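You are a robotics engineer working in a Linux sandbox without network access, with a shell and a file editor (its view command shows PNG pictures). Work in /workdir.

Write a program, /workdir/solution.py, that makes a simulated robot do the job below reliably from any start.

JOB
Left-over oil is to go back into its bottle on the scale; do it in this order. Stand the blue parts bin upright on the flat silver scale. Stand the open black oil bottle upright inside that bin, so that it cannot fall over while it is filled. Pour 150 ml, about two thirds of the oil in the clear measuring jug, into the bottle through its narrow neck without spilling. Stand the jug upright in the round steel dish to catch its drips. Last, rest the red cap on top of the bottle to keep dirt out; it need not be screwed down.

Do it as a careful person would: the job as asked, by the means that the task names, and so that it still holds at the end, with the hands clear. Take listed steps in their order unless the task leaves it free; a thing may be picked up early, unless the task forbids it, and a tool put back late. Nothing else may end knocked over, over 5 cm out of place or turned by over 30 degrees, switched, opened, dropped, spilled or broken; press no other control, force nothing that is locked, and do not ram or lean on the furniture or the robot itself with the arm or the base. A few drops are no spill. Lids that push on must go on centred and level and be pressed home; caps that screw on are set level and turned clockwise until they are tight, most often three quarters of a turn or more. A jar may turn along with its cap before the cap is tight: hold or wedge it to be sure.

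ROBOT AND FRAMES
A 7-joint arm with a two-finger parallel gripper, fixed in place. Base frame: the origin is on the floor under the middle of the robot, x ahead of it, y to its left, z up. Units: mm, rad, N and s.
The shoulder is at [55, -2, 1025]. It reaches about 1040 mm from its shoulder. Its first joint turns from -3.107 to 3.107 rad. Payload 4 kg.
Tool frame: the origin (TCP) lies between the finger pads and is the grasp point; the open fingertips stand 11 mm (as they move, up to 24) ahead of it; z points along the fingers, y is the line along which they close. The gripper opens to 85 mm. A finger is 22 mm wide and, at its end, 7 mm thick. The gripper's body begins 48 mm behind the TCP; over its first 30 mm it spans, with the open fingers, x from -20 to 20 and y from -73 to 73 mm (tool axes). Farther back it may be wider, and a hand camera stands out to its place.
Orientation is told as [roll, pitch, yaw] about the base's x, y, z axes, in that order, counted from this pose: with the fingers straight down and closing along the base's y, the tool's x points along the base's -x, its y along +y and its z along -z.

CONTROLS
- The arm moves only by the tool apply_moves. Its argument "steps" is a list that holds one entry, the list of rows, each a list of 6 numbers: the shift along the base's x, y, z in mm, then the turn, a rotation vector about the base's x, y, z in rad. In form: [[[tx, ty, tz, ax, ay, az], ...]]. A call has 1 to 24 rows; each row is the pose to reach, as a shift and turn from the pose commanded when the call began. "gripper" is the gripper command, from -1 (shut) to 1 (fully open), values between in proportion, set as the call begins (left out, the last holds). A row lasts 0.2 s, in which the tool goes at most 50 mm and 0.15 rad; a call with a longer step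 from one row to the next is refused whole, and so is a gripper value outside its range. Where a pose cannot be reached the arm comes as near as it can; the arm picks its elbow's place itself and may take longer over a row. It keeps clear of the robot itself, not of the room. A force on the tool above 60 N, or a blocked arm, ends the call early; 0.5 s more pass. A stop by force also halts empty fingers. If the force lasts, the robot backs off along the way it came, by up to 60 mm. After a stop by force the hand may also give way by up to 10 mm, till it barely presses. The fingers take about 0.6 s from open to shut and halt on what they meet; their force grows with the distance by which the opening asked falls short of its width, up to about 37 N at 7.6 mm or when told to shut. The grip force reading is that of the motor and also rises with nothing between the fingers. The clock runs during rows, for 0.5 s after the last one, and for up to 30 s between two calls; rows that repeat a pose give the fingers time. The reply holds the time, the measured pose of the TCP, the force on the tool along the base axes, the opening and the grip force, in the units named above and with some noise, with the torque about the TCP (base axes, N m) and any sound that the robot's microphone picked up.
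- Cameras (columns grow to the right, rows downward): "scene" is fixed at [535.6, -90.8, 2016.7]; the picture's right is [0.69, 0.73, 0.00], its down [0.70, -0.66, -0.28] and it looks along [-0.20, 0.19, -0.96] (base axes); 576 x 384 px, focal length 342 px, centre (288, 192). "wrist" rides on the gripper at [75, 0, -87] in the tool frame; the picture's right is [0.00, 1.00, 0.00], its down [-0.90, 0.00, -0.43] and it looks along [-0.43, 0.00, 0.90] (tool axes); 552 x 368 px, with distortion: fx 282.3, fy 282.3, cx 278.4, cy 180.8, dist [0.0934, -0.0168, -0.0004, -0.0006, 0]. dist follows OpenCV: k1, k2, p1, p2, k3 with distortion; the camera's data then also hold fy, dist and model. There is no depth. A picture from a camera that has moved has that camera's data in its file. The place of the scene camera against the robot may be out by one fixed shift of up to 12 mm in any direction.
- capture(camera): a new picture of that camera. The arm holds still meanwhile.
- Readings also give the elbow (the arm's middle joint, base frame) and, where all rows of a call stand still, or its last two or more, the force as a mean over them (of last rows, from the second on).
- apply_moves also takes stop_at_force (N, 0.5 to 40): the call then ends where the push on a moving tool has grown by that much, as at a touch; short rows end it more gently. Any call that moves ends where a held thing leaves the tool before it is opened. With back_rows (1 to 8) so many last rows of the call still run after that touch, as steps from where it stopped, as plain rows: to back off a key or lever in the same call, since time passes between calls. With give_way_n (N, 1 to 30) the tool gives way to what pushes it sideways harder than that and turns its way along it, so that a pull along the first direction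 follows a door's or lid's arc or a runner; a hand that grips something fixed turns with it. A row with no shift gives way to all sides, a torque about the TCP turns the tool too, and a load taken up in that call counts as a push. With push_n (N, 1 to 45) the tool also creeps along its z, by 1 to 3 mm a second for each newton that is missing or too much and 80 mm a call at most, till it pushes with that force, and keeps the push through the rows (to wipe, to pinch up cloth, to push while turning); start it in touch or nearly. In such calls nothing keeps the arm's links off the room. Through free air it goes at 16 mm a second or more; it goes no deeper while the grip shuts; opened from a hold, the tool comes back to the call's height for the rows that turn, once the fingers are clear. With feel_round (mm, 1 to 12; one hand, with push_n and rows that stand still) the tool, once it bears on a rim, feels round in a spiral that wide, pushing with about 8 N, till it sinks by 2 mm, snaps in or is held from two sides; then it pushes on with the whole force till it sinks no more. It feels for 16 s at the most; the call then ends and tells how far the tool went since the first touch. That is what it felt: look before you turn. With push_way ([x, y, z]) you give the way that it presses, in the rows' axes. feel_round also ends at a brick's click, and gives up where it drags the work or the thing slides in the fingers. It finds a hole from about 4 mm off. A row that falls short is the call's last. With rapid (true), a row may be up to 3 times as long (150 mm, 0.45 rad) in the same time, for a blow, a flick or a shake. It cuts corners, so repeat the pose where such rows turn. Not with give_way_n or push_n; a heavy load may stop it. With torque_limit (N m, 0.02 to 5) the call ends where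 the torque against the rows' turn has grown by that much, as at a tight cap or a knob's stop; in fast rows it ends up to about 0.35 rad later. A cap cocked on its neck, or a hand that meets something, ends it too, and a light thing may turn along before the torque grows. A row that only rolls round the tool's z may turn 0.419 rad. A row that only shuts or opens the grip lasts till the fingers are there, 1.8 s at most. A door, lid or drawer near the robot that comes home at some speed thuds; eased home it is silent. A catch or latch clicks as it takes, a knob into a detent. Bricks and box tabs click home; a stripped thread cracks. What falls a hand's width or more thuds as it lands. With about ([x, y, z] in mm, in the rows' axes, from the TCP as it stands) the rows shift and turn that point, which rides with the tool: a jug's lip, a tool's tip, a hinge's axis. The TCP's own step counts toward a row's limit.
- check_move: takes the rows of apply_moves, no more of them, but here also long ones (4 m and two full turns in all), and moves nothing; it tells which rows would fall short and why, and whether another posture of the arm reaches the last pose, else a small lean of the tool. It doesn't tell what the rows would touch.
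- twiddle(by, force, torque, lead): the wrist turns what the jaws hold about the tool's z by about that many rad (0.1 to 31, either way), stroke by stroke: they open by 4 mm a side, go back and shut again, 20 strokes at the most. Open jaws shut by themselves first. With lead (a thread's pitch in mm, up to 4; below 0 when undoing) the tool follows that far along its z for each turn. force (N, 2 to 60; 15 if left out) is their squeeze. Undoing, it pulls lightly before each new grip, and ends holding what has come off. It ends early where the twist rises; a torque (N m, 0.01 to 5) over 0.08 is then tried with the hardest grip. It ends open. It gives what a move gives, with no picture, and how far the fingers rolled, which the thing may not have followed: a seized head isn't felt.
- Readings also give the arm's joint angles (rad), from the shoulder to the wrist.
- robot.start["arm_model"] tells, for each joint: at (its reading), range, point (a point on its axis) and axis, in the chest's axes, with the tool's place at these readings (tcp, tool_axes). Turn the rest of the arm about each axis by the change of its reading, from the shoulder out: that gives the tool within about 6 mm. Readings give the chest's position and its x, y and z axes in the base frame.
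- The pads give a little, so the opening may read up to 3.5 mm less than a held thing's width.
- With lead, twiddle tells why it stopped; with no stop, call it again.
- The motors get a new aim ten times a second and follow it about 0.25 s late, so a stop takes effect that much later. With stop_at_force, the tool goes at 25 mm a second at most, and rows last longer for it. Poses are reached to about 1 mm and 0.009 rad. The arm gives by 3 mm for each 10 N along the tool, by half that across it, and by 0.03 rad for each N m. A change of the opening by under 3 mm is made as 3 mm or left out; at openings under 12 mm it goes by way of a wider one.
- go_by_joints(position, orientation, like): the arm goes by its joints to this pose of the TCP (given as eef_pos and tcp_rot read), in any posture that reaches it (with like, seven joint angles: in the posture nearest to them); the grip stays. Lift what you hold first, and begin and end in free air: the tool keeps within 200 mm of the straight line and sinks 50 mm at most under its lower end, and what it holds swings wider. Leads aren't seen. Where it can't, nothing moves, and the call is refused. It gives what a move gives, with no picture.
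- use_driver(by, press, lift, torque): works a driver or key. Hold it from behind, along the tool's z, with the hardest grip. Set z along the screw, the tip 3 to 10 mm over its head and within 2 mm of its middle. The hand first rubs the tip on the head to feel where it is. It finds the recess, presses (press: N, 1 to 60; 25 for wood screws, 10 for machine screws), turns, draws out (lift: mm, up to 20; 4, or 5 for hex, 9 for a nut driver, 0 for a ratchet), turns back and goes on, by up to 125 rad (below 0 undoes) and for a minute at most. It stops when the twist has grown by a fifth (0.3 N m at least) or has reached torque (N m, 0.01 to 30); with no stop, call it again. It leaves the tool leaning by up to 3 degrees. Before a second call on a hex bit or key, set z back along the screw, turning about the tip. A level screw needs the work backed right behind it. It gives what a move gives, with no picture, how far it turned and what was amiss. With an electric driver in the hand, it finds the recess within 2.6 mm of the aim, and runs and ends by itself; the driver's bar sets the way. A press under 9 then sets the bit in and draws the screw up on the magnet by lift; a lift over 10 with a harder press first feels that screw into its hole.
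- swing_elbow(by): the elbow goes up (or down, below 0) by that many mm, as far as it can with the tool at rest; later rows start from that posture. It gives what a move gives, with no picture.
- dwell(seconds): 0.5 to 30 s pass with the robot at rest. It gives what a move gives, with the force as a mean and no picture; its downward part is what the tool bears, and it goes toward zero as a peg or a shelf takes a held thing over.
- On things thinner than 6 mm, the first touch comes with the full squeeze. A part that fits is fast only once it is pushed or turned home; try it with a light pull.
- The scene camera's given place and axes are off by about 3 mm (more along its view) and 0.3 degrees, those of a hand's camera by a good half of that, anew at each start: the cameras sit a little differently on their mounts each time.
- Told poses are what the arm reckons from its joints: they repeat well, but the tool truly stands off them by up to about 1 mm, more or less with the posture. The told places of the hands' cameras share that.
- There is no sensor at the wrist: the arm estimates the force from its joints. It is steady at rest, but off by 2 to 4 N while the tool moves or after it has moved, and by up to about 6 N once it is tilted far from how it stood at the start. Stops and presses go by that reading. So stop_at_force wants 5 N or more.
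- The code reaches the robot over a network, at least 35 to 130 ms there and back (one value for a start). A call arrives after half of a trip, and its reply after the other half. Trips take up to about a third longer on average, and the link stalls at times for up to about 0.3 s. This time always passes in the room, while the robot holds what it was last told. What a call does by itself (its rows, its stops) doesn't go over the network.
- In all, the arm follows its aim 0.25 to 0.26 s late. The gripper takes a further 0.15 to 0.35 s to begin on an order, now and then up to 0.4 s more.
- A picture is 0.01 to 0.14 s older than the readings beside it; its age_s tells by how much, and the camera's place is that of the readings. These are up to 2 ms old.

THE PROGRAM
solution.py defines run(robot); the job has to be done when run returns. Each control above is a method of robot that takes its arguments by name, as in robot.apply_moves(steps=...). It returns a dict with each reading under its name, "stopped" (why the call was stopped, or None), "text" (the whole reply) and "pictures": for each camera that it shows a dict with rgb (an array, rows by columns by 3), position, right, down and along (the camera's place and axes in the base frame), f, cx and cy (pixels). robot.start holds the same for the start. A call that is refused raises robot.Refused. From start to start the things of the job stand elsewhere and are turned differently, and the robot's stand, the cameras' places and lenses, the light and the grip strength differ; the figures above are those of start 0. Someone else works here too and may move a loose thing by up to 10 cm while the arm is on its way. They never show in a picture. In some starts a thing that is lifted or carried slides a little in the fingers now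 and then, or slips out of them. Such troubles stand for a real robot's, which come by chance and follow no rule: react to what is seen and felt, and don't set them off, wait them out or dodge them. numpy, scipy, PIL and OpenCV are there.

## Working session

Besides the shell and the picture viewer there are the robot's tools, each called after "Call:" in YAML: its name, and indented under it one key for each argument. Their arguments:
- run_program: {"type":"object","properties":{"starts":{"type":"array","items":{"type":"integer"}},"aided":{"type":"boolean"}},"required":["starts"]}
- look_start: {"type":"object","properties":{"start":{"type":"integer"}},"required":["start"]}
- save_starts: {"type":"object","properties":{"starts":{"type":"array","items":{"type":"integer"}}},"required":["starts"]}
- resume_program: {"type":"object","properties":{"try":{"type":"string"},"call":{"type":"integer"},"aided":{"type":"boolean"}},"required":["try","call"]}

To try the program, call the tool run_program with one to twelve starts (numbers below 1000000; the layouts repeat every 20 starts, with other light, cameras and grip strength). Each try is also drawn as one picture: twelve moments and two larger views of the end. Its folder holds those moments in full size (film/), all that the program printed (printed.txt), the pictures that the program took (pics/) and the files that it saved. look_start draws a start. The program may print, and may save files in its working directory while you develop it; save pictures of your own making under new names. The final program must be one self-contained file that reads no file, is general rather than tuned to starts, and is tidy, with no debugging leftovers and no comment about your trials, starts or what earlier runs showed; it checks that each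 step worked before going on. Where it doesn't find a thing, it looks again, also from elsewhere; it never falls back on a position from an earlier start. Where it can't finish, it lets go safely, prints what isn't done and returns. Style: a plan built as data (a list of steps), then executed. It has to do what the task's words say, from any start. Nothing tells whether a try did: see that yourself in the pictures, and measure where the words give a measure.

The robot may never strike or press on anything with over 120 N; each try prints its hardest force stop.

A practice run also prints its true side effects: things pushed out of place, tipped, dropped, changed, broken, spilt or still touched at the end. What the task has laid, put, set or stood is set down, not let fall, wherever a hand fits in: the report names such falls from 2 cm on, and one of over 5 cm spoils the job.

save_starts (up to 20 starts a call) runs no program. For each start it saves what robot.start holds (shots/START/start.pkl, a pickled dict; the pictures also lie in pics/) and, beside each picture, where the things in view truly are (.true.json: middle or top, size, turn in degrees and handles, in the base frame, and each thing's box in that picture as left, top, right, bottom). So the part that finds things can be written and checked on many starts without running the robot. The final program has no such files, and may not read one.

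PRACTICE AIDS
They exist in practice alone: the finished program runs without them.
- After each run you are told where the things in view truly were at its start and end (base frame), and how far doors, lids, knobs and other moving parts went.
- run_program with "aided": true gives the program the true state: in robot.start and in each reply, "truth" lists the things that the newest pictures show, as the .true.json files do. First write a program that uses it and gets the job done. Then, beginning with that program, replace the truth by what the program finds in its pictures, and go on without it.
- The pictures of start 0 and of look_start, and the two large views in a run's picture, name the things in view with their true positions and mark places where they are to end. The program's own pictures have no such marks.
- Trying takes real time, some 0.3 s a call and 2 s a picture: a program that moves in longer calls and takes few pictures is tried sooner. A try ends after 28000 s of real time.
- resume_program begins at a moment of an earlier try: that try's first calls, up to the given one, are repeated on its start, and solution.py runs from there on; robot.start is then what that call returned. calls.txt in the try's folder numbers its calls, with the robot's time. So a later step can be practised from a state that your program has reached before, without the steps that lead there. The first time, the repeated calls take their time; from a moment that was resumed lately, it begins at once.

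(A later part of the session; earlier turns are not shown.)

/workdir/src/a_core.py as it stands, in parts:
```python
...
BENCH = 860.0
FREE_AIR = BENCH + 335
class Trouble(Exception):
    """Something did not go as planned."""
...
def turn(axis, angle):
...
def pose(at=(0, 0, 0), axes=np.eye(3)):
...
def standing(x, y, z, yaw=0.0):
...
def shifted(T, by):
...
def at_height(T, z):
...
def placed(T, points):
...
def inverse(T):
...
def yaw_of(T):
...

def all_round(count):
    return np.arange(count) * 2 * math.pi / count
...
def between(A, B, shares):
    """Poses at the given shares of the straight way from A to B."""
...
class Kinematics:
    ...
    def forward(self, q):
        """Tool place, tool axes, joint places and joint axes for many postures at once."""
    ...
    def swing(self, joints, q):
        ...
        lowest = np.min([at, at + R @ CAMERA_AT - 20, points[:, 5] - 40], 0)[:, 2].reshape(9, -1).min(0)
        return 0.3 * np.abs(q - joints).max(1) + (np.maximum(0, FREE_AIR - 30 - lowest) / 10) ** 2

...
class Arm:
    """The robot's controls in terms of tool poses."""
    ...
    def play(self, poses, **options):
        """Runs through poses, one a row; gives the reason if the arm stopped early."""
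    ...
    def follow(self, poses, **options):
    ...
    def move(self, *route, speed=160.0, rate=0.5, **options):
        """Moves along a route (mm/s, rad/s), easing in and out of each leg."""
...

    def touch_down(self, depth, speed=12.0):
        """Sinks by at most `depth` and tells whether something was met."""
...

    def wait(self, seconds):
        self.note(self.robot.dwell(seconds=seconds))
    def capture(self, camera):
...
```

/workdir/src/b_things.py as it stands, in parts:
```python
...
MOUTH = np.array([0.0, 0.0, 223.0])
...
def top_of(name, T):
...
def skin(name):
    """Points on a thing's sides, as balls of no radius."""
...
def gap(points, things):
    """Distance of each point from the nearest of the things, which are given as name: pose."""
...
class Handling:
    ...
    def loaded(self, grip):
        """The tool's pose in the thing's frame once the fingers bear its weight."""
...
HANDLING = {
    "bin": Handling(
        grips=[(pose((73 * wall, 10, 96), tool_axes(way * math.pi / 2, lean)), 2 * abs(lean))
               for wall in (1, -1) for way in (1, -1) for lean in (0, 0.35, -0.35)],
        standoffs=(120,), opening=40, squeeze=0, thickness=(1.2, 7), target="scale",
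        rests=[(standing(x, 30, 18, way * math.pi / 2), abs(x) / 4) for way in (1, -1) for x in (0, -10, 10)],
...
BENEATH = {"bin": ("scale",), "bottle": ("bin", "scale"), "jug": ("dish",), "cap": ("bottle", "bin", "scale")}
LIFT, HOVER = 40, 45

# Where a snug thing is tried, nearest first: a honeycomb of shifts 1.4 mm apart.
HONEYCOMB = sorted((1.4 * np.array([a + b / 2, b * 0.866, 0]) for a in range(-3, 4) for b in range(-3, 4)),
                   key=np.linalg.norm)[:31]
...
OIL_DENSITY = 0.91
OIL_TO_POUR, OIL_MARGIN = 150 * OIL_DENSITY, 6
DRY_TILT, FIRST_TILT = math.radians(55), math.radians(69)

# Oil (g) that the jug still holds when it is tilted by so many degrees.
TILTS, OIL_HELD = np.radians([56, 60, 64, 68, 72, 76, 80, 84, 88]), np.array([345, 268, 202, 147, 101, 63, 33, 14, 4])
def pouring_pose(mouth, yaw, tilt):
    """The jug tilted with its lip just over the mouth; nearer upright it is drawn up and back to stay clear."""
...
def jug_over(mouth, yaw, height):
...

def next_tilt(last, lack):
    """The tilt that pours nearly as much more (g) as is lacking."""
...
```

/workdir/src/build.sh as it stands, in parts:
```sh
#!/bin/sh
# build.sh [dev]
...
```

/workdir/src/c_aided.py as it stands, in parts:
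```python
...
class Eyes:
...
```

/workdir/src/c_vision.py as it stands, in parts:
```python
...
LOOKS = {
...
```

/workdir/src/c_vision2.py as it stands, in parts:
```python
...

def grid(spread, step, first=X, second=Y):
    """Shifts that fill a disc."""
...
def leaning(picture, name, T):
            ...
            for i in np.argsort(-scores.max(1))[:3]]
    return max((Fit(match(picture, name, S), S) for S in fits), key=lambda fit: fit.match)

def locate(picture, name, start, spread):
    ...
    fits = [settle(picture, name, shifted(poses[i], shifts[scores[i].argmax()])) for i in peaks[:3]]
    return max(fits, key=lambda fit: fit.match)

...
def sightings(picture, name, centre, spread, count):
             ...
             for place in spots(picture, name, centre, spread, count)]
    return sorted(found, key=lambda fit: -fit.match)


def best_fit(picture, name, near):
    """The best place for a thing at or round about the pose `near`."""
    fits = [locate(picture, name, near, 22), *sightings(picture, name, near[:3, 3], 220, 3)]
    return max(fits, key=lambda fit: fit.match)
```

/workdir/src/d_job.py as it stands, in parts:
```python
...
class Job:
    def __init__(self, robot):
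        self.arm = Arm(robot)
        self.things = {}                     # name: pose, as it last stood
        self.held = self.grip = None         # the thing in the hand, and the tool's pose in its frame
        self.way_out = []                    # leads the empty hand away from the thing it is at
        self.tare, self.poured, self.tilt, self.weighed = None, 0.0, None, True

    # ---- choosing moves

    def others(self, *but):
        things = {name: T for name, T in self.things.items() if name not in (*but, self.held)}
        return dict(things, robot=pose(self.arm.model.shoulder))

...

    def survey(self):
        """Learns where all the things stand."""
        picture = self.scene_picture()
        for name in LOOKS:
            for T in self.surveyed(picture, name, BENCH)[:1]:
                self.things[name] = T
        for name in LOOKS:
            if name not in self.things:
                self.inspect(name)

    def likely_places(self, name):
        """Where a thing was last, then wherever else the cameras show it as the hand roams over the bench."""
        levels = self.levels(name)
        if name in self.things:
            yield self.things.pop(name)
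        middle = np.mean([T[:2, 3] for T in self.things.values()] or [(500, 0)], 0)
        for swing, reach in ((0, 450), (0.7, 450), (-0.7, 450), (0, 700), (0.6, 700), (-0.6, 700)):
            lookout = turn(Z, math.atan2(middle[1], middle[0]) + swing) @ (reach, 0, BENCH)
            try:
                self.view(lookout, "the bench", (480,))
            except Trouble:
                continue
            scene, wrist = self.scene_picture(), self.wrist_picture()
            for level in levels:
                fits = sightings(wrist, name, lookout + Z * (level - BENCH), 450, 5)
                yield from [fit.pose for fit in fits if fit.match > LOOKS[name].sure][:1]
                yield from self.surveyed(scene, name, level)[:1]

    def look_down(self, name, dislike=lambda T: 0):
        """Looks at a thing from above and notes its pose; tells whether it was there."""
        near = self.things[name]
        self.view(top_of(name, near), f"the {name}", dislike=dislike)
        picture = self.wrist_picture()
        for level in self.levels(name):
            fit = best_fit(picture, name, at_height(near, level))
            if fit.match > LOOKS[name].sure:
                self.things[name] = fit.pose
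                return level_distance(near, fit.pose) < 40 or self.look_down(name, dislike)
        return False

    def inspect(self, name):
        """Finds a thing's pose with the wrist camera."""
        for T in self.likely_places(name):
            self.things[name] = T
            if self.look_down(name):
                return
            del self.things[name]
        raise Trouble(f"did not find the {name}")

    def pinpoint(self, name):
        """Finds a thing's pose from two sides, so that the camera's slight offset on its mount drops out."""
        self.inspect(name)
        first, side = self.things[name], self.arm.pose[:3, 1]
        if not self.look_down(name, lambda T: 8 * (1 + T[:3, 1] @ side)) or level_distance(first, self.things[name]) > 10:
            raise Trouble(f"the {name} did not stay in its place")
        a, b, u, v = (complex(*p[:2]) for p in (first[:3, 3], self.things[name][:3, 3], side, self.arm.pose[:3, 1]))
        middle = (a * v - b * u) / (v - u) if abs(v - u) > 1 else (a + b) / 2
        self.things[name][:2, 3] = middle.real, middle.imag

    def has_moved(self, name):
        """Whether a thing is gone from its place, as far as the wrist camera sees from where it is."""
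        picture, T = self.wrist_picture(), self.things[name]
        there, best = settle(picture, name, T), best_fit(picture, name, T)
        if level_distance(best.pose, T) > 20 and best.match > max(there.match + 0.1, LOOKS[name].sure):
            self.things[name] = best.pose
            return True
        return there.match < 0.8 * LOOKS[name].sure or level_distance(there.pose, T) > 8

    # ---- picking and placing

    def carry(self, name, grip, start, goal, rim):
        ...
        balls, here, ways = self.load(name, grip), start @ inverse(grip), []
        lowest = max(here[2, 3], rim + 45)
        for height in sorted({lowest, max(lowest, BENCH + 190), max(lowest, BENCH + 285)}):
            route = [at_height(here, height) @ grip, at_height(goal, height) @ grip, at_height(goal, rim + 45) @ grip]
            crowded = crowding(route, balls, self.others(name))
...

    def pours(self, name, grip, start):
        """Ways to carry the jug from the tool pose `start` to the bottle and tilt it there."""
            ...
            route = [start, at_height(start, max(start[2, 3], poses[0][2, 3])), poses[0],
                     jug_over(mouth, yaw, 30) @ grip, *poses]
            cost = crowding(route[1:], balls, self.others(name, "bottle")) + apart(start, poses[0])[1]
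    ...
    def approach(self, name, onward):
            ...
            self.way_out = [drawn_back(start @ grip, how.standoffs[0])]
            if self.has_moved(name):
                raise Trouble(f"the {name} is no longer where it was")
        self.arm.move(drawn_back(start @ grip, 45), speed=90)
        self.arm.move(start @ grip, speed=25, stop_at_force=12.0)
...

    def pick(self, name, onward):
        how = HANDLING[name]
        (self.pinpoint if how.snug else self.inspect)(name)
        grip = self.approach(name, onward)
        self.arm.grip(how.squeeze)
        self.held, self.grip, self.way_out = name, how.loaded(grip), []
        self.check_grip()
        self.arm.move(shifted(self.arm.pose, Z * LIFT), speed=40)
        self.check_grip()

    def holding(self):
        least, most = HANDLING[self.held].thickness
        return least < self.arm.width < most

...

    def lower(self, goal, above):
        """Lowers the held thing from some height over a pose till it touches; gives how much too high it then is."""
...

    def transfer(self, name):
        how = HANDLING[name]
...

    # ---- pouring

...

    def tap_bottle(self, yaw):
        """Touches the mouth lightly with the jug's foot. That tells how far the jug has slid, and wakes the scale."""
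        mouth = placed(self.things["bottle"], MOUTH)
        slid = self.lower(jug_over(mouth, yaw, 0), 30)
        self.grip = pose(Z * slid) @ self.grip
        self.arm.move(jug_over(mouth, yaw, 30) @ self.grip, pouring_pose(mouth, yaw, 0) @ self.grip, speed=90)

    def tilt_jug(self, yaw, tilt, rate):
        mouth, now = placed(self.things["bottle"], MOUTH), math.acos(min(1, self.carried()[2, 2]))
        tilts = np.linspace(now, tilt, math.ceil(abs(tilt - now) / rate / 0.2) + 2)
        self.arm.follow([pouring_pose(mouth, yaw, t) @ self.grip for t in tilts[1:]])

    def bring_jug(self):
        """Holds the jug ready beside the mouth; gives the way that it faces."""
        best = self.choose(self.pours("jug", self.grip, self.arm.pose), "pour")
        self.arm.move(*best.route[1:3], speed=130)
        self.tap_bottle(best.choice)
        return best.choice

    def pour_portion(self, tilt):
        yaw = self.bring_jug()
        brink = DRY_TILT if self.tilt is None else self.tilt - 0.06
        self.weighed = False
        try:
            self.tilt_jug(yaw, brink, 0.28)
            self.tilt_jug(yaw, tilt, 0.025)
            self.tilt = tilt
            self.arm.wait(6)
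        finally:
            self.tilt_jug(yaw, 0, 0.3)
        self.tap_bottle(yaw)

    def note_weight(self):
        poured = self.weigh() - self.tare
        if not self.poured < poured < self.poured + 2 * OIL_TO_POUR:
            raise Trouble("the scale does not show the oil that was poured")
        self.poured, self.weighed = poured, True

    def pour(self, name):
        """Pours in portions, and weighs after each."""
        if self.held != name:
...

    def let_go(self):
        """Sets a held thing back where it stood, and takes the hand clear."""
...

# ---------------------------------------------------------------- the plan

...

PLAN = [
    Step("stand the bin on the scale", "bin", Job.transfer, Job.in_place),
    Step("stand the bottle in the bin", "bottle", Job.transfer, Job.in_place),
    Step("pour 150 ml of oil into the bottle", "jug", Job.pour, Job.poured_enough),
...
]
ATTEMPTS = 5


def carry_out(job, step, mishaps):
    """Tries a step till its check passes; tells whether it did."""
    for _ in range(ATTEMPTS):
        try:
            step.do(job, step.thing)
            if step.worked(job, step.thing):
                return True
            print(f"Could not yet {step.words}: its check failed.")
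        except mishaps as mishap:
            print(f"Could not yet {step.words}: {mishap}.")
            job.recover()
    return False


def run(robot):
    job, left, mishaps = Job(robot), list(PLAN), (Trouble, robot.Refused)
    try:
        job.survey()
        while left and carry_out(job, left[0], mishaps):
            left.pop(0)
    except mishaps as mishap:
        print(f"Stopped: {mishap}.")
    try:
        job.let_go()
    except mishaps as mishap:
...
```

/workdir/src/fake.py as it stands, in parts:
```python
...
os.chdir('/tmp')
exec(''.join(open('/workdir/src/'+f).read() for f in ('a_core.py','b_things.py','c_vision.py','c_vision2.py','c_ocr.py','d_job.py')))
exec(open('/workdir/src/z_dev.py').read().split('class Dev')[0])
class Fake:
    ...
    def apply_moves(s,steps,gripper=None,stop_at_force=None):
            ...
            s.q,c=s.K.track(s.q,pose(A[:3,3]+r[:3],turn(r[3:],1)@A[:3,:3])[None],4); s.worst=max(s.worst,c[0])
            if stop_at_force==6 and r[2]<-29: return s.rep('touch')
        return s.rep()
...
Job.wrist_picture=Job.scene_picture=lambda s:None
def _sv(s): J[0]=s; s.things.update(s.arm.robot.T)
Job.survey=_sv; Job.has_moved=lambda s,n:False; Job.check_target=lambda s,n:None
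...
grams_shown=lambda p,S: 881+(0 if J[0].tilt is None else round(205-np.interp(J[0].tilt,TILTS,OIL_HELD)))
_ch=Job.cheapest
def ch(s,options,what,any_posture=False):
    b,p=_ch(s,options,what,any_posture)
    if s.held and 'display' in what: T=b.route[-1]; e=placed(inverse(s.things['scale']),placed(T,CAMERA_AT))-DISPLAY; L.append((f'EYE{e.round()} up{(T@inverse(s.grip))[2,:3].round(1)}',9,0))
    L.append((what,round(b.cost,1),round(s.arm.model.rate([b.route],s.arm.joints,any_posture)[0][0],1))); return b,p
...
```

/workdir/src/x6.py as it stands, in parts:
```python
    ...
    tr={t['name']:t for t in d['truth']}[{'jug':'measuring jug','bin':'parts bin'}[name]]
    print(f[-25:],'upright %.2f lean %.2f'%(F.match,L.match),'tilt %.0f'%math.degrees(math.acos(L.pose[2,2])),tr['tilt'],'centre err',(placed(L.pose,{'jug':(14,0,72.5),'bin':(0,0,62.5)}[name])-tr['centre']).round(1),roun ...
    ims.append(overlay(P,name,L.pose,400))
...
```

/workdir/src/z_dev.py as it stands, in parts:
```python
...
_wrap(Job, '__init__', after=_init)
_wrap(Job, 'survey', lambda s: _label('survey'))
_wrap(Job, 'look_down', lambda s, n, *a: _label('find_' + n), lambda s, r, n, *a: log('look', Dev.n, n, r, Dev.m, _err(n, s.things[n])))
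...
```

View /tmp/m.png

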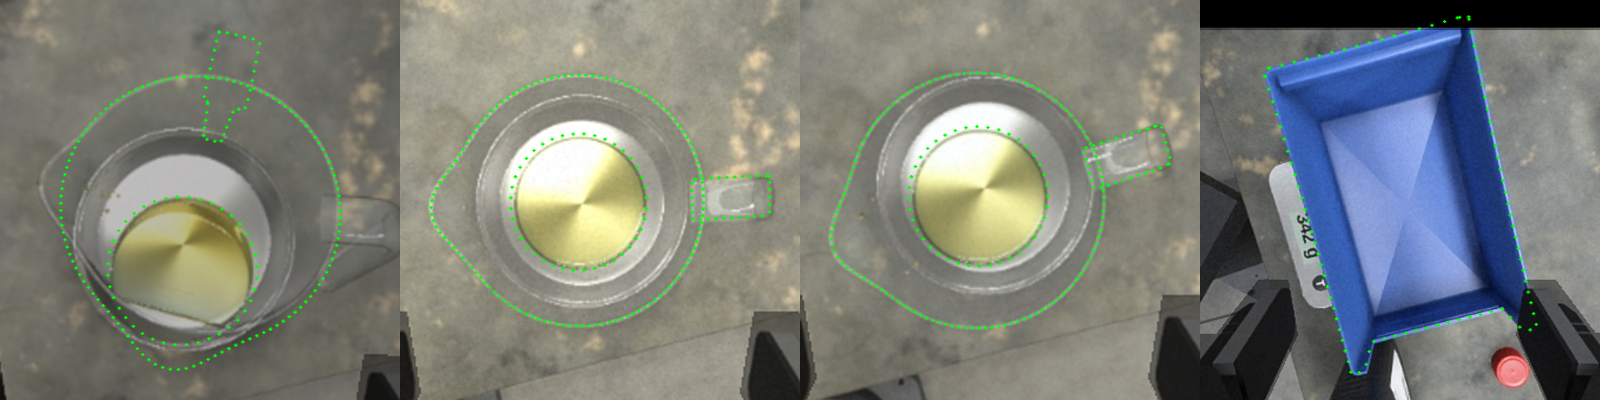

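```bash
cd /workdir/src && export OMP_NUM_THREADS=1 && cat > sub.py <<'E'
def sub(fn,*pairs):
    s=open(fn).read()
    for a,b in zip(pairs[::2],pairs[1::2]):
        if isinstance(a,tuple):
            i=s.index(a[0]); j=s.index(a[1],i) if a[1] else len(s); s=s[:i]+b+s[j:]
        else:
            assert s.count(a)==1,(fn,a,s.count(a)); s=s.replace(a,b)
    open(fn,'w').write(s)
E
python3 - <<'E'
from sub import sub
sub('c_vision2.py','''def best_fit(picture, name, near):
    """The best place for a thing at or round about the pose `near`."""
    fits = [locate(picture, name, near, 22), *sightings(picture, name, near[:3, 3], 220, 3)]
    return max(fits, key=lambda fit: fit.match)
''','''def best_fit(picture, name, near):
    """The best place for a standing thing at or round about the pose `near`."""
    return max([locate(picture, name, near, 22), *sightings(picture, name, near[:3, 3], 220, 3)], key=match_of)


def best_stance(picture, name, near, levels):
    """The best fit of a thing that stands on one of the levels (likeliest the first), or else leans."""
    first, *others = (best_fit(picture, name, at_height(near, level)) for level in levels)
    best = max([first] + [fit for fit in others if fit.match > 1.15 * first.match], key=match_of)
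    tipped = max((leaning(picture, name, T) for T in (near, best.pose)), key=match_of)
    leans = LOOKS[name].period and tipped.pose[2, 2] < UPRIGHT and tipped.match > best.match + 0.08
    return tipped if leans else best
''',
'''def grid(spread''','''def match_of(fit):
    return fit.match


def grid(spread''',
"    return max((Fit(match(picture, name, S), S) for S in fits), key=lambda fit: fit.match)","    return max((Fit(match(picture, name, S), S) for S in fits), key=match_of)",
"    return max(fits, key=lambda fit: fit.match)","    return max(fits, key=match_of)",
"sorted(found, key=lambda fit: -fit.match)","sorted(found, key=match_of, reverse=True)")
sub('b_things.py',"LIFT, HOVER = 40, 45\n","LIFT, HOVER = 40, 45\nUPRIGHT = math.cos(math.radians(4.5))\n")
sub('a_core.py','''def all_round(count):''','''def righted(T):
    return standing(*T[:3, 3], yaw_of(T))


def all_round(count):''',
('    def touch_down(self, depth, speed=12.0):','    def wait('),
'''    def touch_down(self, depth):
        """Sinks slowly by at most `depth` and tells whether something was met."""
        count = min(24, math.ceil(depth / 2.4))
        way = between(self.pose, shifted(self.pose, -Z * depth), np.arange(1, count + 1) / count)
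        return bool(self.play(way, stop_at_force=6.0))

''')
sub('d_job.py',
('    def __init__(self, robot):\n        self.arm = Arm','    # ---- choosing moves'),
'''    def __init__(self, robot):
        self.arm = Arm(robot)
        self.things = {}                     # name: pose, as it last stood
        self.homes = {}                      # name: pose, as it last stood free on the bench
        self.held = self.grip = None         # the thing in the hand, and the tool's pose in its frame
        self.slid = 0.0                      # how far that thing has slid since it was taken
        self.way_out = []                    # leads the empty hand away from the thing it is at
        self.weights = {}                    # name: what the scale showed once that thing was on it
        self.poured, self.tilt = 0.0, None   # oil that has reached the scale, and the jug's furthest tilt
        self.unweighed = 0.0                 # oil that should have left the jug since the last weighing

''',
('''    def survey(self):''','''    def likely_places'''),
'''    def survey(self):
        """Learns where all the things stand."""
        picture = self.scene_picture()
        for name in LOOKS:
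            for T in self.surveyed(picture, name, BENCH)[:1]:
                self.things[name] = T
        for name in LOOKS:
            if name not in self.things:
                self.inspect(name)
        self.homes = dict(self.things)

    def shows_elsewhere(self, picture, name):
        """Whether a picture shows a thing well away from its place, which is then corrected."""
        T = self.things[name]
        best = best_fit(picture, name, T)
        if level_distance(best.pose, T) < 25 or best.match < max(LOOKS[name].sure, locate(picture, name, T, 20).match + 0.1):
            return False
        self.things[name] = best.pose
        return True

    def keep_track(self):
        """Follows the things that stand free on the bench with the scene camera; gives those that were moved."""
        picture = self.scene_picture()
        taken = {part for name in HANDLING if name != self.held and self.covers(name) for part in (name, *BENEATH[name])}
        return [name for name in LOOKS if name not in (*taken, self.held) and self.shows_elsewhere(picture, name)]

    def covers(self, name):
        """Whether a thing stands on or in its target, be it only in part."""
        target = HANDLING[name].target
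        outline = placed(at_height(self.things[name], self.things[target][2, 3]), skin(name)[:, :3])
        return gap(outline, {target: self.things[target]}).min() < 2

''',
('''        middle = np.mean([T[:2, 3]''','''    def pinpoint'''),
'''        middle = np.mean([T[:2, 3] for T in self.things.values()] or [(500, 0)], 0)
        for swing, reach in ((0, 450), (0.7, 450), (-0.7, 450), (0, 700), (0.6, 700), (-0.6, 700)):
            lookout = turn(Z, math.atan2(middle[1], middle[0]) + swing) @ (reach, 0, BENCH)
            try:
                self.view(lookout, "the bench", (480,))
            except Trouble:
                continue
            scene, wrist = self.scene_picture(), self.wrist_picture()
            for level in levels:
                fits = sightings(wrist, name, lookout + Z * (level - BENCH), 450, 5)
                yield from [fit.pose for fit in fits if fit.match > LOOKS[name].sure][:1]
                yield from self.surveyed(scene, name, level)[:1]

    def look_down(self, name, near, dislike=lambda T: 0):
        """The pose of a thing at or near a given one, as seen from above; None if it is not there."""
        self.things[name] = near
        self.view(top_of(name, near), f"the {name}", dislike=dislike)
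        fit = best_stance(self.wrist_picture(), name, righted(near), self.levels(name))
        if fit.match < LOOKS[name].sure:
            return None
        return fit.pose if level_distance(near, fit.pose) < 40 else self.look_down(name, fit.pose, dislike)

    def inspect(self, name):
        """Finds a thing's pose with the wrist camera."""
        last = dict(self.things)
        for near in self.likely_places(name):
            found = self.look_down(name, near)
            self.things = dict(last)
            if found is not None:
                self.things[name] = found
                return
        raise Trouble(f"did not find the {name}")

''',
"            yield self.things.pop(name)\n","            yield self.things[name]\n",
('''    def pinpoint''','''    # ---- picking and placing'''),
'''    def pinpoint(self, name):
        """Finds a thing's pose from two sides, so that the camera's slight offset on its mount drops out."""
        self.inspect(name)
        first, side = self.things[name], self.arm.pose[:3, 1]
        second = self.look_down(name, first, lambda T: 8 * (1 + T[:3, 1] @ side))
        if second is not None:
            if level_distance(first, second) > 12:
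                return self.pinpoint(name) if self.things.update({name: second}) else None
            a, b, u, v = (complex(*p[:2]) for p in (first[:3, 3], second[:3, 3], side, self.arm.pose[:3, 1]))
            middle = (a * v - b * u) / (v - u) if abs(v - u) > 1 else (a + b) / 2
            self.things[name] = pose((middle.real, middle.imag, first[2, 3]), first[:3, :3])

    def check_place(self, name):
        """Makes sure that a thing is still in its place, as far as the wrist camera sees from where it is."""
        picture, T = self.wrist_picture(), self.things[name]
        there = settle(picture, name, T)
        if there.match < 0.8 * LOOKS[name].sure or level_distance(there.pose, T) > 10 or self.shows_elsewhere(picture, name):
            raise Trouble(f"the {name} is no longer where it was")

''',
'''            if level_distance(first, second) > 12:
                return self.pinpoint(name) if self.things.update({name: second}) else None
''','''            if level_distance(first, second) > 15:
                raise Trouble(f"the {name} did not stay in its place")
''',
'''        lowest = max(here[2, 3], rim + 45)''','''        lowest = max(here[2, 3], rim + HOVER)''',
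'''at_height(goal, rim + 45) @ grip]''','''at_height(goal, rim + HOVER) @ grip]''',
'''    def pours(self, name''','''    def returns(self, name, grip, start):
        """The way to carry a held thing back to where it stood on the bench."""
        return [self.carry(name, grip, start, self.homes[name], BENCH + 20)]

    def pours(self, name''',
"jug_over(mouth, yaw, 30) @ grip, *poses]","jug_over(mouth, yaw, HOVER) @ grip, *poses]",
'''            if self.has_moved(name):
                raise Trouble(f"the {name} is no longer where it was")
''','''            self.check_place(name)
''',
('''    def pick(self, name, onward):''','''    def holding'''),
'''    def pick(self, name, onward):
        how = HANDLING[name]
        self.pinpoint(name)
        if not self.covers(name):
            self.homes[name] = at_height(righted(self.things[name]), BENCH)
        grip = self.approach(name, onward)
        self.arm.grip(how.squeeze)
        self.held, self.grip, self.slid, self.way_out = name, how.loaded(grip), 0.0, []
        self.check_grip()
        self.arm.move(shifted(self.arm.pose, Z * LIFT), speed=40)
        self.check_grip()

''',
('''    def lower(self, goal, above):''','''    # ---- pouring'''),
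'''    def lower(self, goal, above=HOVER):
        """Lowers the held thing from some height over a pose till it touches; gives how much too high it then is."""
        self.arm.move(shifted(goal @ self.grip, Z * above), speed=25, stop_at_force=12.0)
        touched = self.arm.touch_down(above + 10)
        self.check_grip()
        if not touched:
            raise Trouble(f"the {self.held} met nothing beneath it")
        return self.carried()[2, 3] - goal[2, 3]

    def seat(self, goal):
        """Feels for the place at which a snug thing slips over the rim beneath it, lifting it between the tries."""
        first = height = self.lower(goal)
        for shift in HONEYCOMB[1:]:
            if height < max(12, first - 8):
                return
            self.arm.move(shifted(self.arm.pose, Z * 6), speed=40)
            height = self.lower(shifted(goal, shift), first + 5)
        raise Trouble(f"the {self.held} did not go home")

    def put(self, name):
        """Carries the held thing to its place, lowers it till it stands, and lets go."""
        how = HANDLING[name]
        best = self.choose(self.carries(name, self.grip, self.arm.pose), f"carry the {name}")
        self.arm.move(*best.route[1:-1], speed=130)
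        self.check_grip()
        if how.target in self.keep_track():
            raise Trouble(f"the {how.target} is no longer where it was")
        goal = self.things[how.target] @ best.choice
        (self.seat if how.snug else self.lower)(goal)
        self.release(at_height(self.carried(), goal[2, 3]))

    def release(self, where):
        self.things[self.held] = righted(where)
        self.arm.grip(HANDLING[self.held].opening)
        self.held, self.way_out = None, [drawn_back(self.arm.pose, 70)]

    def let_go(self):
        """Sets a held thing back on the bench, notes where one has slipped out, and takes the hand clear."""
        name = self.held
        if name and self.holding():
            self.arm.move(shifted(self.arm.pose, Z * 15), speed=40)
            route = self.choose(self.returns(name, self.grip, self.arm.pose), f"put the {name} back").route
            self.arm.move(*route[1:-1], speed=130)
            self.lower(self.homes[name])
        if name:
            self.release(at_height(self.carried(), BENCH))
        self.back_out()

    def transfer(self, name):
        """Brings a thing to its place. One that lies badly on its target is first taken off it again."""
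        target = HANDLING[name].target
        if self.held == name:
            way = self.view(top_of(target, self.things[target]), f"the {target}")
            self.check_place(target)
            self.arm.move(*way)
        else:
            if self.covers(name):
                self.pick(name, self.returns)
                self.let_go()
            self.keep_track()
            self.pinpoint(target)
            self.pick(name, self.carries)
        self.put(name)

    def in_place(self, name):
        """Whether a thing stands upright where it belongs."""
        how = HANDLING[name]
        self.inspect(name)
        T, target = self.things[name], self.things[how.target]
        return T[2, 2] > UPRIGHT and any(level_distance(T, goal) < how.leeway and abs(T[2, 3] - goal[2, 3]) < 6
                                         for goal in (target @ rest for rest, _ in how.rests))

    def on_scale(self, name):
        """Whether a thing is in its place and the scale shows its weight."""
        if not self.in_place(name):
            return False
        self.weights[name] = self.weigh()
        return self.weights[name] > self.weights.get(HANDLING[name].target, 0) + 50

''',
('''    def tap_bottle''','''# ---------------------------------------------------------------- the plan'''),
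'''    def tap_bottle(self, yaw):
        """Touches the mouth lightly with the jug's foot. That tells how far the jug has slid, and wakes the scale."""
        mouth = placed(self.things["bottle"], MOUTH)
        self.arm.move(jug_over(mouth, yaw, HOVER) @ self.grip, speed=90)
        slid = self.lower(jug_over(mouth, yaw, 0))
        self.grip, self.slid = pose(Z * slid) @ self.grip, self.slid + slid
        self.arm.move(jug_over(mouth, yaw, HOVER) @ self.grip, pouring_pose(mouth, yaw, 0) @ self.grip, speed=90)

    def tilt_jug(self, yaw, tilt, rate):
        mouth, now = placed(self.things["bottle"], MOUTH), math.acos(min(1, self.carried()[2, 2]))
        tilts = np.linspace(now, tilt, math.ceil(abs(tilt - now) / rate / 0.2) + 2)
        self.arm.follow([pouring_pose(mouth, yaw, t) @ self.grip for t in tilts[1:]])

    def bring_jug(self):
        """Holds the jug ready beside the mouth; gives the way that it faces."""
        if not self.held:
            self.keep_track()
            self.pinpoint("bottle")
            self.pinpoint("dish")
            self.pick("jug", self.pours)
        best = self.choose(self.pours("jug", self.grip, self.arm.pose), "pour")
        self.arm.move(*best.route[1:3], speed=130)
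        self.tap_bottle(best.choice)
        return best.choice

    def pour_portion(self, yaw):
        """Tilts the jug further than before: briskly till the oil nears the lip, then slowly."""
        tilt, self.unweighed = next_portion(self.tilt, OIL_TO_POUR - self.poured)
        try:
            self.tilt_jug(yaw, DRY_TILT if self.tilt is None else self.tilt - 0.06, 0.28)
            self.tilt_jug(yaw, tilt, 0.025)
            self.tilt = tilt
            self.arm.wait(6)
        finally:
            self.tilt_jug(yaw, 0, 0.3)
        self.tap_bottle(yaw)

    def weigh_oil(self):
        poured = self.weigh() - self.weights["bottle"]
        if not 0.3 * self.unweighed - 8 < poured - self.poured < OIL_TO_POUR + 50:
            raise Trouble("the scale does not show the oil that was poured")
        self.poured, self.unweighed = poured, 0.0

    def pour(self, name):
        """Pours in portions and weighs after each. A jug that has slid far is set down and taken anew."""
        while not self.poured_enough(name) and (self.unweighed or (self.tilt or 0) < TILTS[-1]):
            yaw = self.bring_jug()
            if self.slid < SLIDE_LIMIT and not self.unweighed:
                self.pour_portion(yaw)
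            if self.unweighed:
                self.weigh_oil()
            if self.slid >= SLIDE_LIMIT:
                self.let_go()

    def poured_enough(self, _):
        return self.poured >= OIL_TO_POUR - OIL_MARGIN


''',
'''"bin", Job.transfer, Job.in_place)''','''"bin", Job.transfer, Job.on_scale)''',
'''"bottle", Job.transfer, Job.in_place)''','''"bottle", Job.transfer, Job.on_scale)''',
('''def carry_out(''',None),
'''def carry_out(job, step, mishaps):
    """Tries a step till its check passes; tells whether it did."""
    for attempt in range(ATTEMPTS):
        try:
            if attempt:
                job.let_go()
            step.do(job, step.thing)
            if step.worked(job, step.thing):
                return True
            print(f"Could not yet {step.words}: its check failed.")
        except mishaps as mishap:
            print(f"Could not yet {step.words}: {mishap}.")
    return False


def run(robot):
    job, left = Job(robot), list(PLAN)
    mishaps = (Trouble, robot.Refused)
    while left and carry_out(job, left[0], mishaps):
        left.pop(0)
    carry_out(job, WITHDRAW, mishaps)
    print(f"Poured {job.poured / OIL_DENSITY:.0f} ml by the scale.")
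    print("Not done: " + "; ".join(step.words for step in left) + "." if left else "All steps are done.")
''',
'''PLAN = [
''','''PLAN = [
    Step("find the things", None, Job.survey, Job.knows_all),
''',
''']
ATTEMPTS = 5''',''']
WITHDRAW = Step("let go and take the hand clear", None, Job.let_go, Job.is_clear)
ATTEMPTS = 6''',
"    def survey(self):","    def survey(self, _=None):",
"    def let_go(self):","    def let_go(self, _=None):",
'''    def shows_elsewhere''','''    def knows_all(self, _):
        return set(self.things) == set(LOOKS)

    def shows_elsewhere''',
'''    def transfer(self, name):''','''    def is_clear(self, _):
        return not self.held and self.arm.pose[2, 3] > FREE_AIR - 10

    def transfer(self, name):''',
)
sub('b_things.py',('def next_tilt(',None),'''def next_portion(last_tilt, lack):
    """The next tilt, and the oil (g) that it should pour: a cautious first portion, then nearly what is lacking."""
    if last_tilt is None:
        return FIRST_TILT, 0.4 * lack
    keep = np.interp(last_tilt, TILTS, OIL_HELD) - 0.98 * lack
    return np.interp(keep, OIL_HELD[::-1], TILTS[::-1]), lack
''',
"DRY_TILT, FIRST_TILT = math.radians(55), math.radians(69)\n","DRY_TILT, FIRST_TILT = math.radians(55), math.radians(69)\nSLIDE_LIMIT = 20\n")
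sub('z_dev.py',
("_wrap(Job, 'survey'",None),'''_wrap(Job, 'survey', lambda s, *a: _label('survey'))
_wrap(Job, 'look_down', lambda s, n, *a: _label('find_' + n), lambda s, r, n, *a: log('look', Dev.n, n, r is not None, Dev.m, r is not None and _err(n, r), 'LEAN' if r is not None and r[2, 2] < .999 else ''))
_wrap(Job, 'pinpoint', after=lambda s, r, n: log('pinpoint', n, _err(n, s.things[n])))
_wrap(Job, 'check_place', lambda s, n: _label('near_' + n), lambda s, r, n: log('near', Dev.n, n, Dev.m))
_wrap(Job, 'keep_track', lambda s: _label('track'), lambda s, r: r and log('TRACK', Dev.n, [(n, _err(n, s.things[n])) for n in r]))
_wrap(Job, 'weigh', lambda s: _label('read'), lambda s, r: log('weigh', r, s.tilt and round(math.degrees(s.tilt), 1) or ''))
_wrap(Job, 'lower', after=lambda s, r, *a: log('touch', s.held, round(r, 1)))
_wrap(Job, 'let_go', lambda s, *a: s.held and log('RECOVER', s.held, s.arm.width, s.arm.pose[:3, 3].round(0)))
_best_fit, _best_stance, _reading = best_fit, best_stance, grams_shown
def best_fit(*a): r = _best_fit(*a); Dev.m = round(float(r.match), 2); return r
def best_stance(*a): r = _best_stance(*a); Dev.m = round(float(r.match), 2); return r
def grams_shown(p, S):
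    r = max(reading(p, S, d, b) for d in (3, 4) for b in (2, 3.5, 5)); log('ocr', Dev.n, round(float(r[0]), 2), round(float(r[1]), 2), r[2]); return _reading(p, S)
def _pouring(s, seconds):
    if not Dev.raw: return
    _label('pour'); s.capture('scene'); j = Dev.job; t = Dev.raw.get(NAMES['jug'])
    if t: log('pouring', (placed(inverse(j.carried()), t['centre']) - [14, 0, 72.5]).round(0), t['tilt'])
_wrap(Arm, 'wait', after=lambda s, r, sec: _pouring(s, sec))
''')
sub('fake.py',("def _sv(s):","_ch=Job.cheapest"),'''def _sv(s,_): J[0]=s; s.things.update(s.arm.robot.T); s.homes=dict(s.things)
Job.survey=_sv; Job.check_place=lambda s,n:None; Job.keep_track=lambda s:[]
PLAN[0]=PLAN[0]._replace(do=_sv)
best_stance=lambda p,n,near,l: Fit(1,near)
grams_shown=lambda p,S: 342 if not J[0].weights else 881+(0 if J[0].tilt is None else round(195-np.interp(J[0].tilt,TILTS,OIL_HELD)))
''',"r[2]<-29","r[2]<-44")
s=open('fake.py').read(); s=s.replace("if s.held and 'display' in what:","if 0:"); open('fake.py','w').write(s)
E
sed -i 's/^    print(f\[-25:\]/    L=best_stance(P,name,d["scene"][name],[G[2,3],860])\n&/' x6.py; R=/workdir/runs; python3 x6.py $R/023_start108/p31_find_jug.pkl $R/023_start10[4-5]/p3[0-9]_find_jug.pkl $R/023_start110/p07_find_bin.pkl 2>&1 | tail -20
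(python3 fake.py 0 1 2 3 5 6 & python3 fake.py 11 12 13 14 15 17 19; wait) | sed 's/take bin[^ ]* carry bin[^ ]*//'
```

```text
start108/p31_find_jug.pkl upright 0.18 lean 0.33 tilt 17 19 centre err [-0.6 -1.7  4. ] 1.6 5.8
start104/p31_find_jug.pkl upright 0.60 lean 0.60 tilt 0 0 centre err [0.4 1.4 0.5] 2.2 7.5
start105/p31_find_jug.pkl upright 0.53 lean 0.53 tilt 0 0 centre err [-1.4 -1.3  0.5] 2.3 7.1
start110/p07_find_bin.pkl upright 0.63 lean 0.63 tilt 0 0 centre err [-0.6 -0.3  0.5] 0.3 2.0
11 sim 506 cpu 17 worst 2.4 room 36 swing 43 L.scale:9.2+0.8 L.bin:-0.3+4.5  L.dish:13.5+0.5 L.cap:6.0+1.4
0 sim 498 cpu 18 worst 17.2 room 52 swing 41 L.scale:2.3+5.5 L.bin:2.6+9.6 raise hand:1.6+7.6  L.bin:2.2+3.1 L.dish:5.5+0.9 take jug:0.8+18.2 pour:0.0+10.0 L.display:4.4+1.3 L.display:4.5+1.3 raise hand:0.0+4.4 L.cap:2.3+2.6
1 sim 507 cpu 18 worst 2.7 room 57 swing 37 L.scale:5.2+1.1 L.bin:7.3+0.6  L.dish:8.7+0.5 pour:0.0+10.4 L.dish:3.2+1.4 L.bottle:3.6+1.0 L.cap:9.2+0.5
12 sim 498 cpu 18 worst 18.6 room 60 swing 46 L.scale:5.2+5.5 raise hand:1.0+3.7 L.bin:9.4+1.2  L.dish:4.7+0.8 take jug:0.7+19.0 pour:0.3+10.2 L.display:4.4+1.3 L.display:4.4+1.3 L.cap:2.3+2.1
2 sim 501 cpu 18 worst 8.4 room 52 swing 42 L.scale:5.2+3.6 L.bin:10.6+2.6  L.dish:8.7+0.6 L.jug:2.1+2.3 take jug:1.0+9.4 pour:0.3+4.3 L.display:4.6+1.3 L.display:5.5+0.7 L.bottle:-0.4+5.8 raise hand:0.0+5.2 L.cap:2.3+3.1
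13 sim 505 cpu 18 worst 5.6 room 53 swing 47 L.scale:2.3+3.1 L.bin:2.6+5.9  L.bottle:0.2+3.9 L.dish:4.7+0.7 take jug:0.8+6.3 L.display:4.1+0.8 L.display:3.0+2.0 L.dish:3.4+1.0 L.cap:2.3+1.9
3 sim 496 cpu 18 worst 22.3 room 50 swing 46 raise hand:1.0+9.4 L.scale:5.2+3.6 L.bin:0.4+8.4 raise hand:0.0+7.9  L.bin:-1.8+6.9 take bottle:1.6+4.7 carry bottle:0.0+4.3 L.dish:4.7+1.0 take jug:1.0+23.5 pour:0.3+13.2 L.display:5.5+1.5 L.display:5.5+1.5 L.cap:2.3+2.4
14 sim 508 cpu 18 worst 2.2 room 53 swing 46 L.scale:9.2+2.0 L.bin:6.6+2.8 take bin:3.9+1.7 L.dish:9.5+0.7 L.cap:5.2+0.7
15 sim 507 cpu 17 worst 2.7 room 40 swing 42 L.bin:-0.3+5.4  L.dish:13.5+0.5 L.jug:6.1+0.5 L.cap:5.2+0.9
5 sim 508 cpu 18 worst 3.0 room 50 swing 38 L.scale:2.3+3.6 L.bin:6.6+4.2  L.dish:9.5+0.6 take jug:0.8+4.6 L.dish:3.0+2.2 L.cap:9.2+0.6
17 sim 508 cpu 18 worst 6.1 room 28 swing 39 L.scale:2.3+1.9  L.bin:2.2+3.0 L.dish:13.5+0.5 L.jug:6.1+0.5 L.cap:6.0+1.7 take cap:1.2+6.8 carry cap:0.0+5.9
6 sim 506 cpu 18 worst 7.3 room 44 swing 39 raise hand:1.0+7.4 L.bin:2.6+5.3 raise hand:1.0+3.1  L.dish:12.7+0.4 L.jug:6.1+0.6 L.cap:5.2+0.8
19 sim 509 cpu 17 worst 3.0 room 37 swing 40 L.scale:5.2+1.3 L.bin:6.6+1.7  L.bin:2.2+4.2 L.dish:13.5+0.3 L.jug:2.8+1.9 L.cap:5.2+0.8
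```

```bash
cd /workdir/src && export OMP_NUM_THREADS=1 && python3 - <<'E'
from sub import sub
sub('c_vision2.py',('''    first, *others = (best_fit''','''    tipped = max('''),'''    best = best_fit(picture, name, at_height(near, levels[0]))
    if best.match > LOOKS[name].sure + 0.2:
        return best
    others = (best_fit(picture, name, at_height(near, level)) for level in levels[1:])
    best = max([best] + [fit for fit in others if fit.match > 1.15 * best.match], key=match_of)
''')
E
cat > x7.py <<'E'
import sys
exec(open('/workdir/src/fake.py').read().split("if __name__")[0])
np.set_printoptions(suppress=True,linewidth=200)
_am=Fake.apply_moves
def am(s,*a,**k):
    w=s.worst; s.worst=0; r=_am(s,*a,**k)
    if s.worst>6: at,R,p,_=s.K.forward(s.q); print(L[-1][0],round(s.worst,1),'tcp',at[0].round(),'z',R[0,:,2].round(2),'q',s.q[0].round(2),'elbow',p[0,3].round(),'wrist',p[0,5].round())
    s.worst=max(w,s.worst); return r
Fake.apply_moves=am
for n in sys.argv[1:]:
    f=Fake(int(n)); print(f.K.low,f.K.high); run(f)
E
python3 x7.py 3 12
```

```text
[-3.05433 -2.19911 -3.05433  0.03491 -3.05433 -2.04204 -3.05433] [3.05433 2.19911 3.05433 2.53073 3.05433 2.04204 3.05433]
raise the hand 9.2 tcp [ 453.  -30. 1195.] z [-0.  0. -1.] q [-0.06  0.21  0.03  1.14 -0.01  1.79 -3.05] elbow [ 147.  -10. 1436.] wrist [ 453.  -30. 1504.]
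look at the bin 6.2 tcp [  25.  417. 1136.] z [ 0.56  0.   -0.83] q [-0.47 -0.94 -1.28  1.25 -0.45  1.72 -1.04] elbow [-251.  146. 1268.] wrist [-150.  417. 1391.]
raise the hand 7.0 tcp [  25.  417. 1195.] z [ 0.56  0.   -0.83] q [-0.53 -0.86 -1.27  1.06 -0.41  1.86 -1.03] elbow [-225.  155. 1293.] wrist [-150.  417. 1451.]
take the jug 19.2 tcp [ 461. -167. 1025.] z [ 0.61  0.61 -0.5 ] q [ 1.44 -1.62  1.    1.9   0.91  1.2   0.5 ] elbow [  15. -418. 1008.] wrist [ 271. -357. 1179.]
take the jug 21.1 tcp [532. -97. 968.] z [ 0.61  0.61 -0.5 ] q [ 1.61 -1.65  1.18  2.    1.15  0.96  0.35] elbow [  86. -419.  995.] wrist [ 342. -287. 1122.]
take the jug 21.5 tcp [550. -78. 953.] z [ 0.61  0.61 -0.5 ] q [ 1.66 -1.66  1.22  2.01  1.22  0.91  0.31] elbow [ 108. -417.  993.] wrist [ 360. -268. 1107.]
take the jug 22.3 tcp [578. -51. 930.] z [ 0.61  0.61 -0.5 ] q [ 1.74 -1.67  1.3   2.01  1.33  0.83  0.23] elbow [ 142. -411.  988.] wrist [ 388. -241. 1084.]
take the jug 22.3 tcp [578. -51. 930.] z [ 0.61  0.61 -0.5 ] q [ 1.74 -1.67  1.3   2.01  1.33  0.83  0.23] elbow [ 142. -411.  988.] wrist [ 388. -241. 1084.]
take the jug 21.6 tcp [578. -51. 970.] z [ 0.61  0.61 -0.5 ] q [ 1.76 -1.6   1.23  1.99  1.26  0.86  0.21] elbow [ 147. -412. 1018.] wrist [ 388. -241. 1124.]
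pour 16.0 tcp [ 578.  -51. 1215.] z [ 0.61  0.61 -0.5 ] q [ 1.85 -1.2   0.9   1.56  0.89  1.17  0.21] elbow [ 174. -374. 1181.] wrist [ 388. -241. 1369.]
Poured 148 ml by the scale.
All steps are done.
[-3.05433 -2.19911 -3.05433  0.03491 -3.05433 -2.04204 -3.05433] [3.05433 2.19911 3.05433 2.53073 3.05433 2.04204 3.05433]
take the jug 17.3 tcp [ 461.  -96. 1025.] z [ 0.61  0.61 -0.5 ] q [ 1.49 -1.59  0.99  2.09  1.01  1.06  0.28] elbow [  35. -420. 1020.] wrist [ 271. -286. 1179.]
take the jug 17.3 tcp [532. -26. 968.] z [ 0.61  0.61 -0.5 ] q [ 1.7  -1.6   1.22  2.16  1.33  0.83  0.06] elbow [ 122. -416. 1020.] wrist [ 342. -216. 1122.]
take the jug 17.5 tcp [550.  -7. 953.] z [ 0.61  0.61 -0.5 ] q [ 1.76 -1.6   1.27  2.16  1.43  0.79 -0.  ] elbow [ 148. -412. 1019.] wrist [ 360. -197. 1107.]
take the jug 18.6 tcp [578.  20. 930.] z [ 0.61  0.61 -0.5 ] q [ 1.85 -1.62  1.35  2.14  1.58  0.74 -0.1 ] elbow [ 188. -401. 1012.] wrist [ 388. -170. 1084.]
take the jug 18.6 tcp [578.  20. 930.] z [ 0.61  0.61 -0.5 ] q [ 1.85 -1.62  1.35  2.14  1.58  0.74 -0.1 ] elbow [ 188. -401. 1012.] wrist [ 388. -170. 1084.]
take the jug 18.0 tcp [578.  20. 970.] z [ 0.61  0.61 -0.5 ] q [ 1.86 -1.54  1.27  2.11  1.48  0.77 -0.1 ] elbow [ 190. -400. 1043.] wrist [ 388. -170. 1124.]
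pour 12.8 tcp [ 578.   20. 1215.] z [ 0.61  0.61 -0.5 ] q [ 1.93 -1.16  0.89  1.67  1.    1.09  0.  ] elbow [ 204. -357. 1196.] wrist [ 388. -170. 1369.]
Poured 148 ml by the scale.
All steps are done.
```

```bash
cd /workdir/src && export OMP_NUM_THREADS=1 && python3 - <<'E'
from sub import sub
sub('a_core.py',"(np.maximum(0, FREE_AIR - 30 - lowest) / 10) ** 2","np.clip((FREE_AIR - 30 - lowest) / 8, 0, 4)")
sub('d_job.py',"lambda T: 8 * (1 + T[:3, 1] @ side)","lambda T: 10 * max(0, 0.4 + T[:3, 1] @ side)")
E
(python3 fake.py 0 1 2 3 5 6 & python3 fake.py 11 12 13 14 15 17 19; wait) | sed 's/take bin[^ ]* carry bin[^ ]*//'; ./build.sh dev
```

```text
11 sim 504 cpu 17 worst 2.1 room 40 swing 37 L.scale:5.2+0.8  L.dish:10.5+0.4
0 sim 504 cpu 18 worst 6.8 room 52 swing 39 L.scale:1.2+5.6 L.bin:-1.4+9.6 raise hand:1.6+7.6  take jug:1.6+5.1 JUMP dip104 off106 dq2.9:5+0
12 sim 503 cpu 18 worst 3.7 room 54 swing 44 L.scale:1.2+5.5 raise hand:1.0+3.7 L.bin:5.4+1.2 
1 sim 507 cpu 18 worst 2.7 room 57 swing 37  L.dish:4.7+0.5 take jug:1.3+2.8 pour:0.0+10.4 L.dish:3.2+1.4 L.cap:5.2+0.5
13 sim 505 cpu 17 worst 3.8 room 58 swing 44 L.scale:1.2+3.1 L.bin:-1.4+5.9 
2 sim 506 cpu 18 worst 1.9 room 48 swing 40 L.scale:1.2+3.6 L.bin:7.6+2.6  L.dish:4.7+0.6 take jug:1.6+5.2 JUMP dip116 off119 dq3.2:5+0 L.cap:1.2+3.0
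14 sim 507 cpu 18 worst 2.2 room 46 swing 43 L.scale:5.2+2.0 L.bin:2.6+2.8 take bin:3.9+1.7 L.dish:5.5+0.9 L.cap:5.2+0.6
3 sim 499 cpu 18 worst 9.2 room 50 swing 44 raise hand:1.0+9.4 L.scale:1.2+3.6 L.bin:-0.7+8.4 raise hand:0.0+7.9  L.bin:-1.8+6.9 take bottle:1.6+4.7 carry bottle:0.0+4.3 L.display:4.4+0.2 L.display:4.4+0.2
15 sim 506 cpu 17 worst 3.4 room 57 swing 39  L.dish:10.5+0.4
5 sim 504 cpu 17 worst 2.7 room 57 swing 37 L.bin:2.6+4.2  L.dish:5.5+0.6 L.cap:5.2+0.6
17 sim 508 cpu 17 worst 32.2 room 28 swing 36  L.dish:10.5+0.5 L.cap:2.0+2.4 take cap:1.2+7.0 carry cap:0.0+6.2
6 sim 506 cpu 17 worst 7.3 room 44 swing 36 raise hand:1.0+7.4  L.dish:9.7+0.4
19 sim 509 cpu 17 worst 3.0 room 37 swing 39 L.bin:2.6+1.7  L.dish:10.5+0.3
1462 /workdir/solution.py
```

```bash
cd /workdir/src && export OMP_NUM_THREADS=1 && python3 x7.py 17 | cut -c1-200 | tail -8
```

```text
[-3.05433 -2.19911 -3.05433  0.03491 -3.05433 -2.04204 -3.05433] [3.05433 2.19911 3.05433 2.53073 3.05433 2.04204 3.05433]
carry the cap 32.2 tcp [ 677. -250. 1169.] z [ 0.28  0.01 -0.96] q [-0.44  0.91  0.19  0.03 -0.33  1.94  0.38] elbow [ 358. -147. 1283.] wrist [ 590. -252. 1466.]
Poured 148 ml by the scale.
All steps are done.
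```

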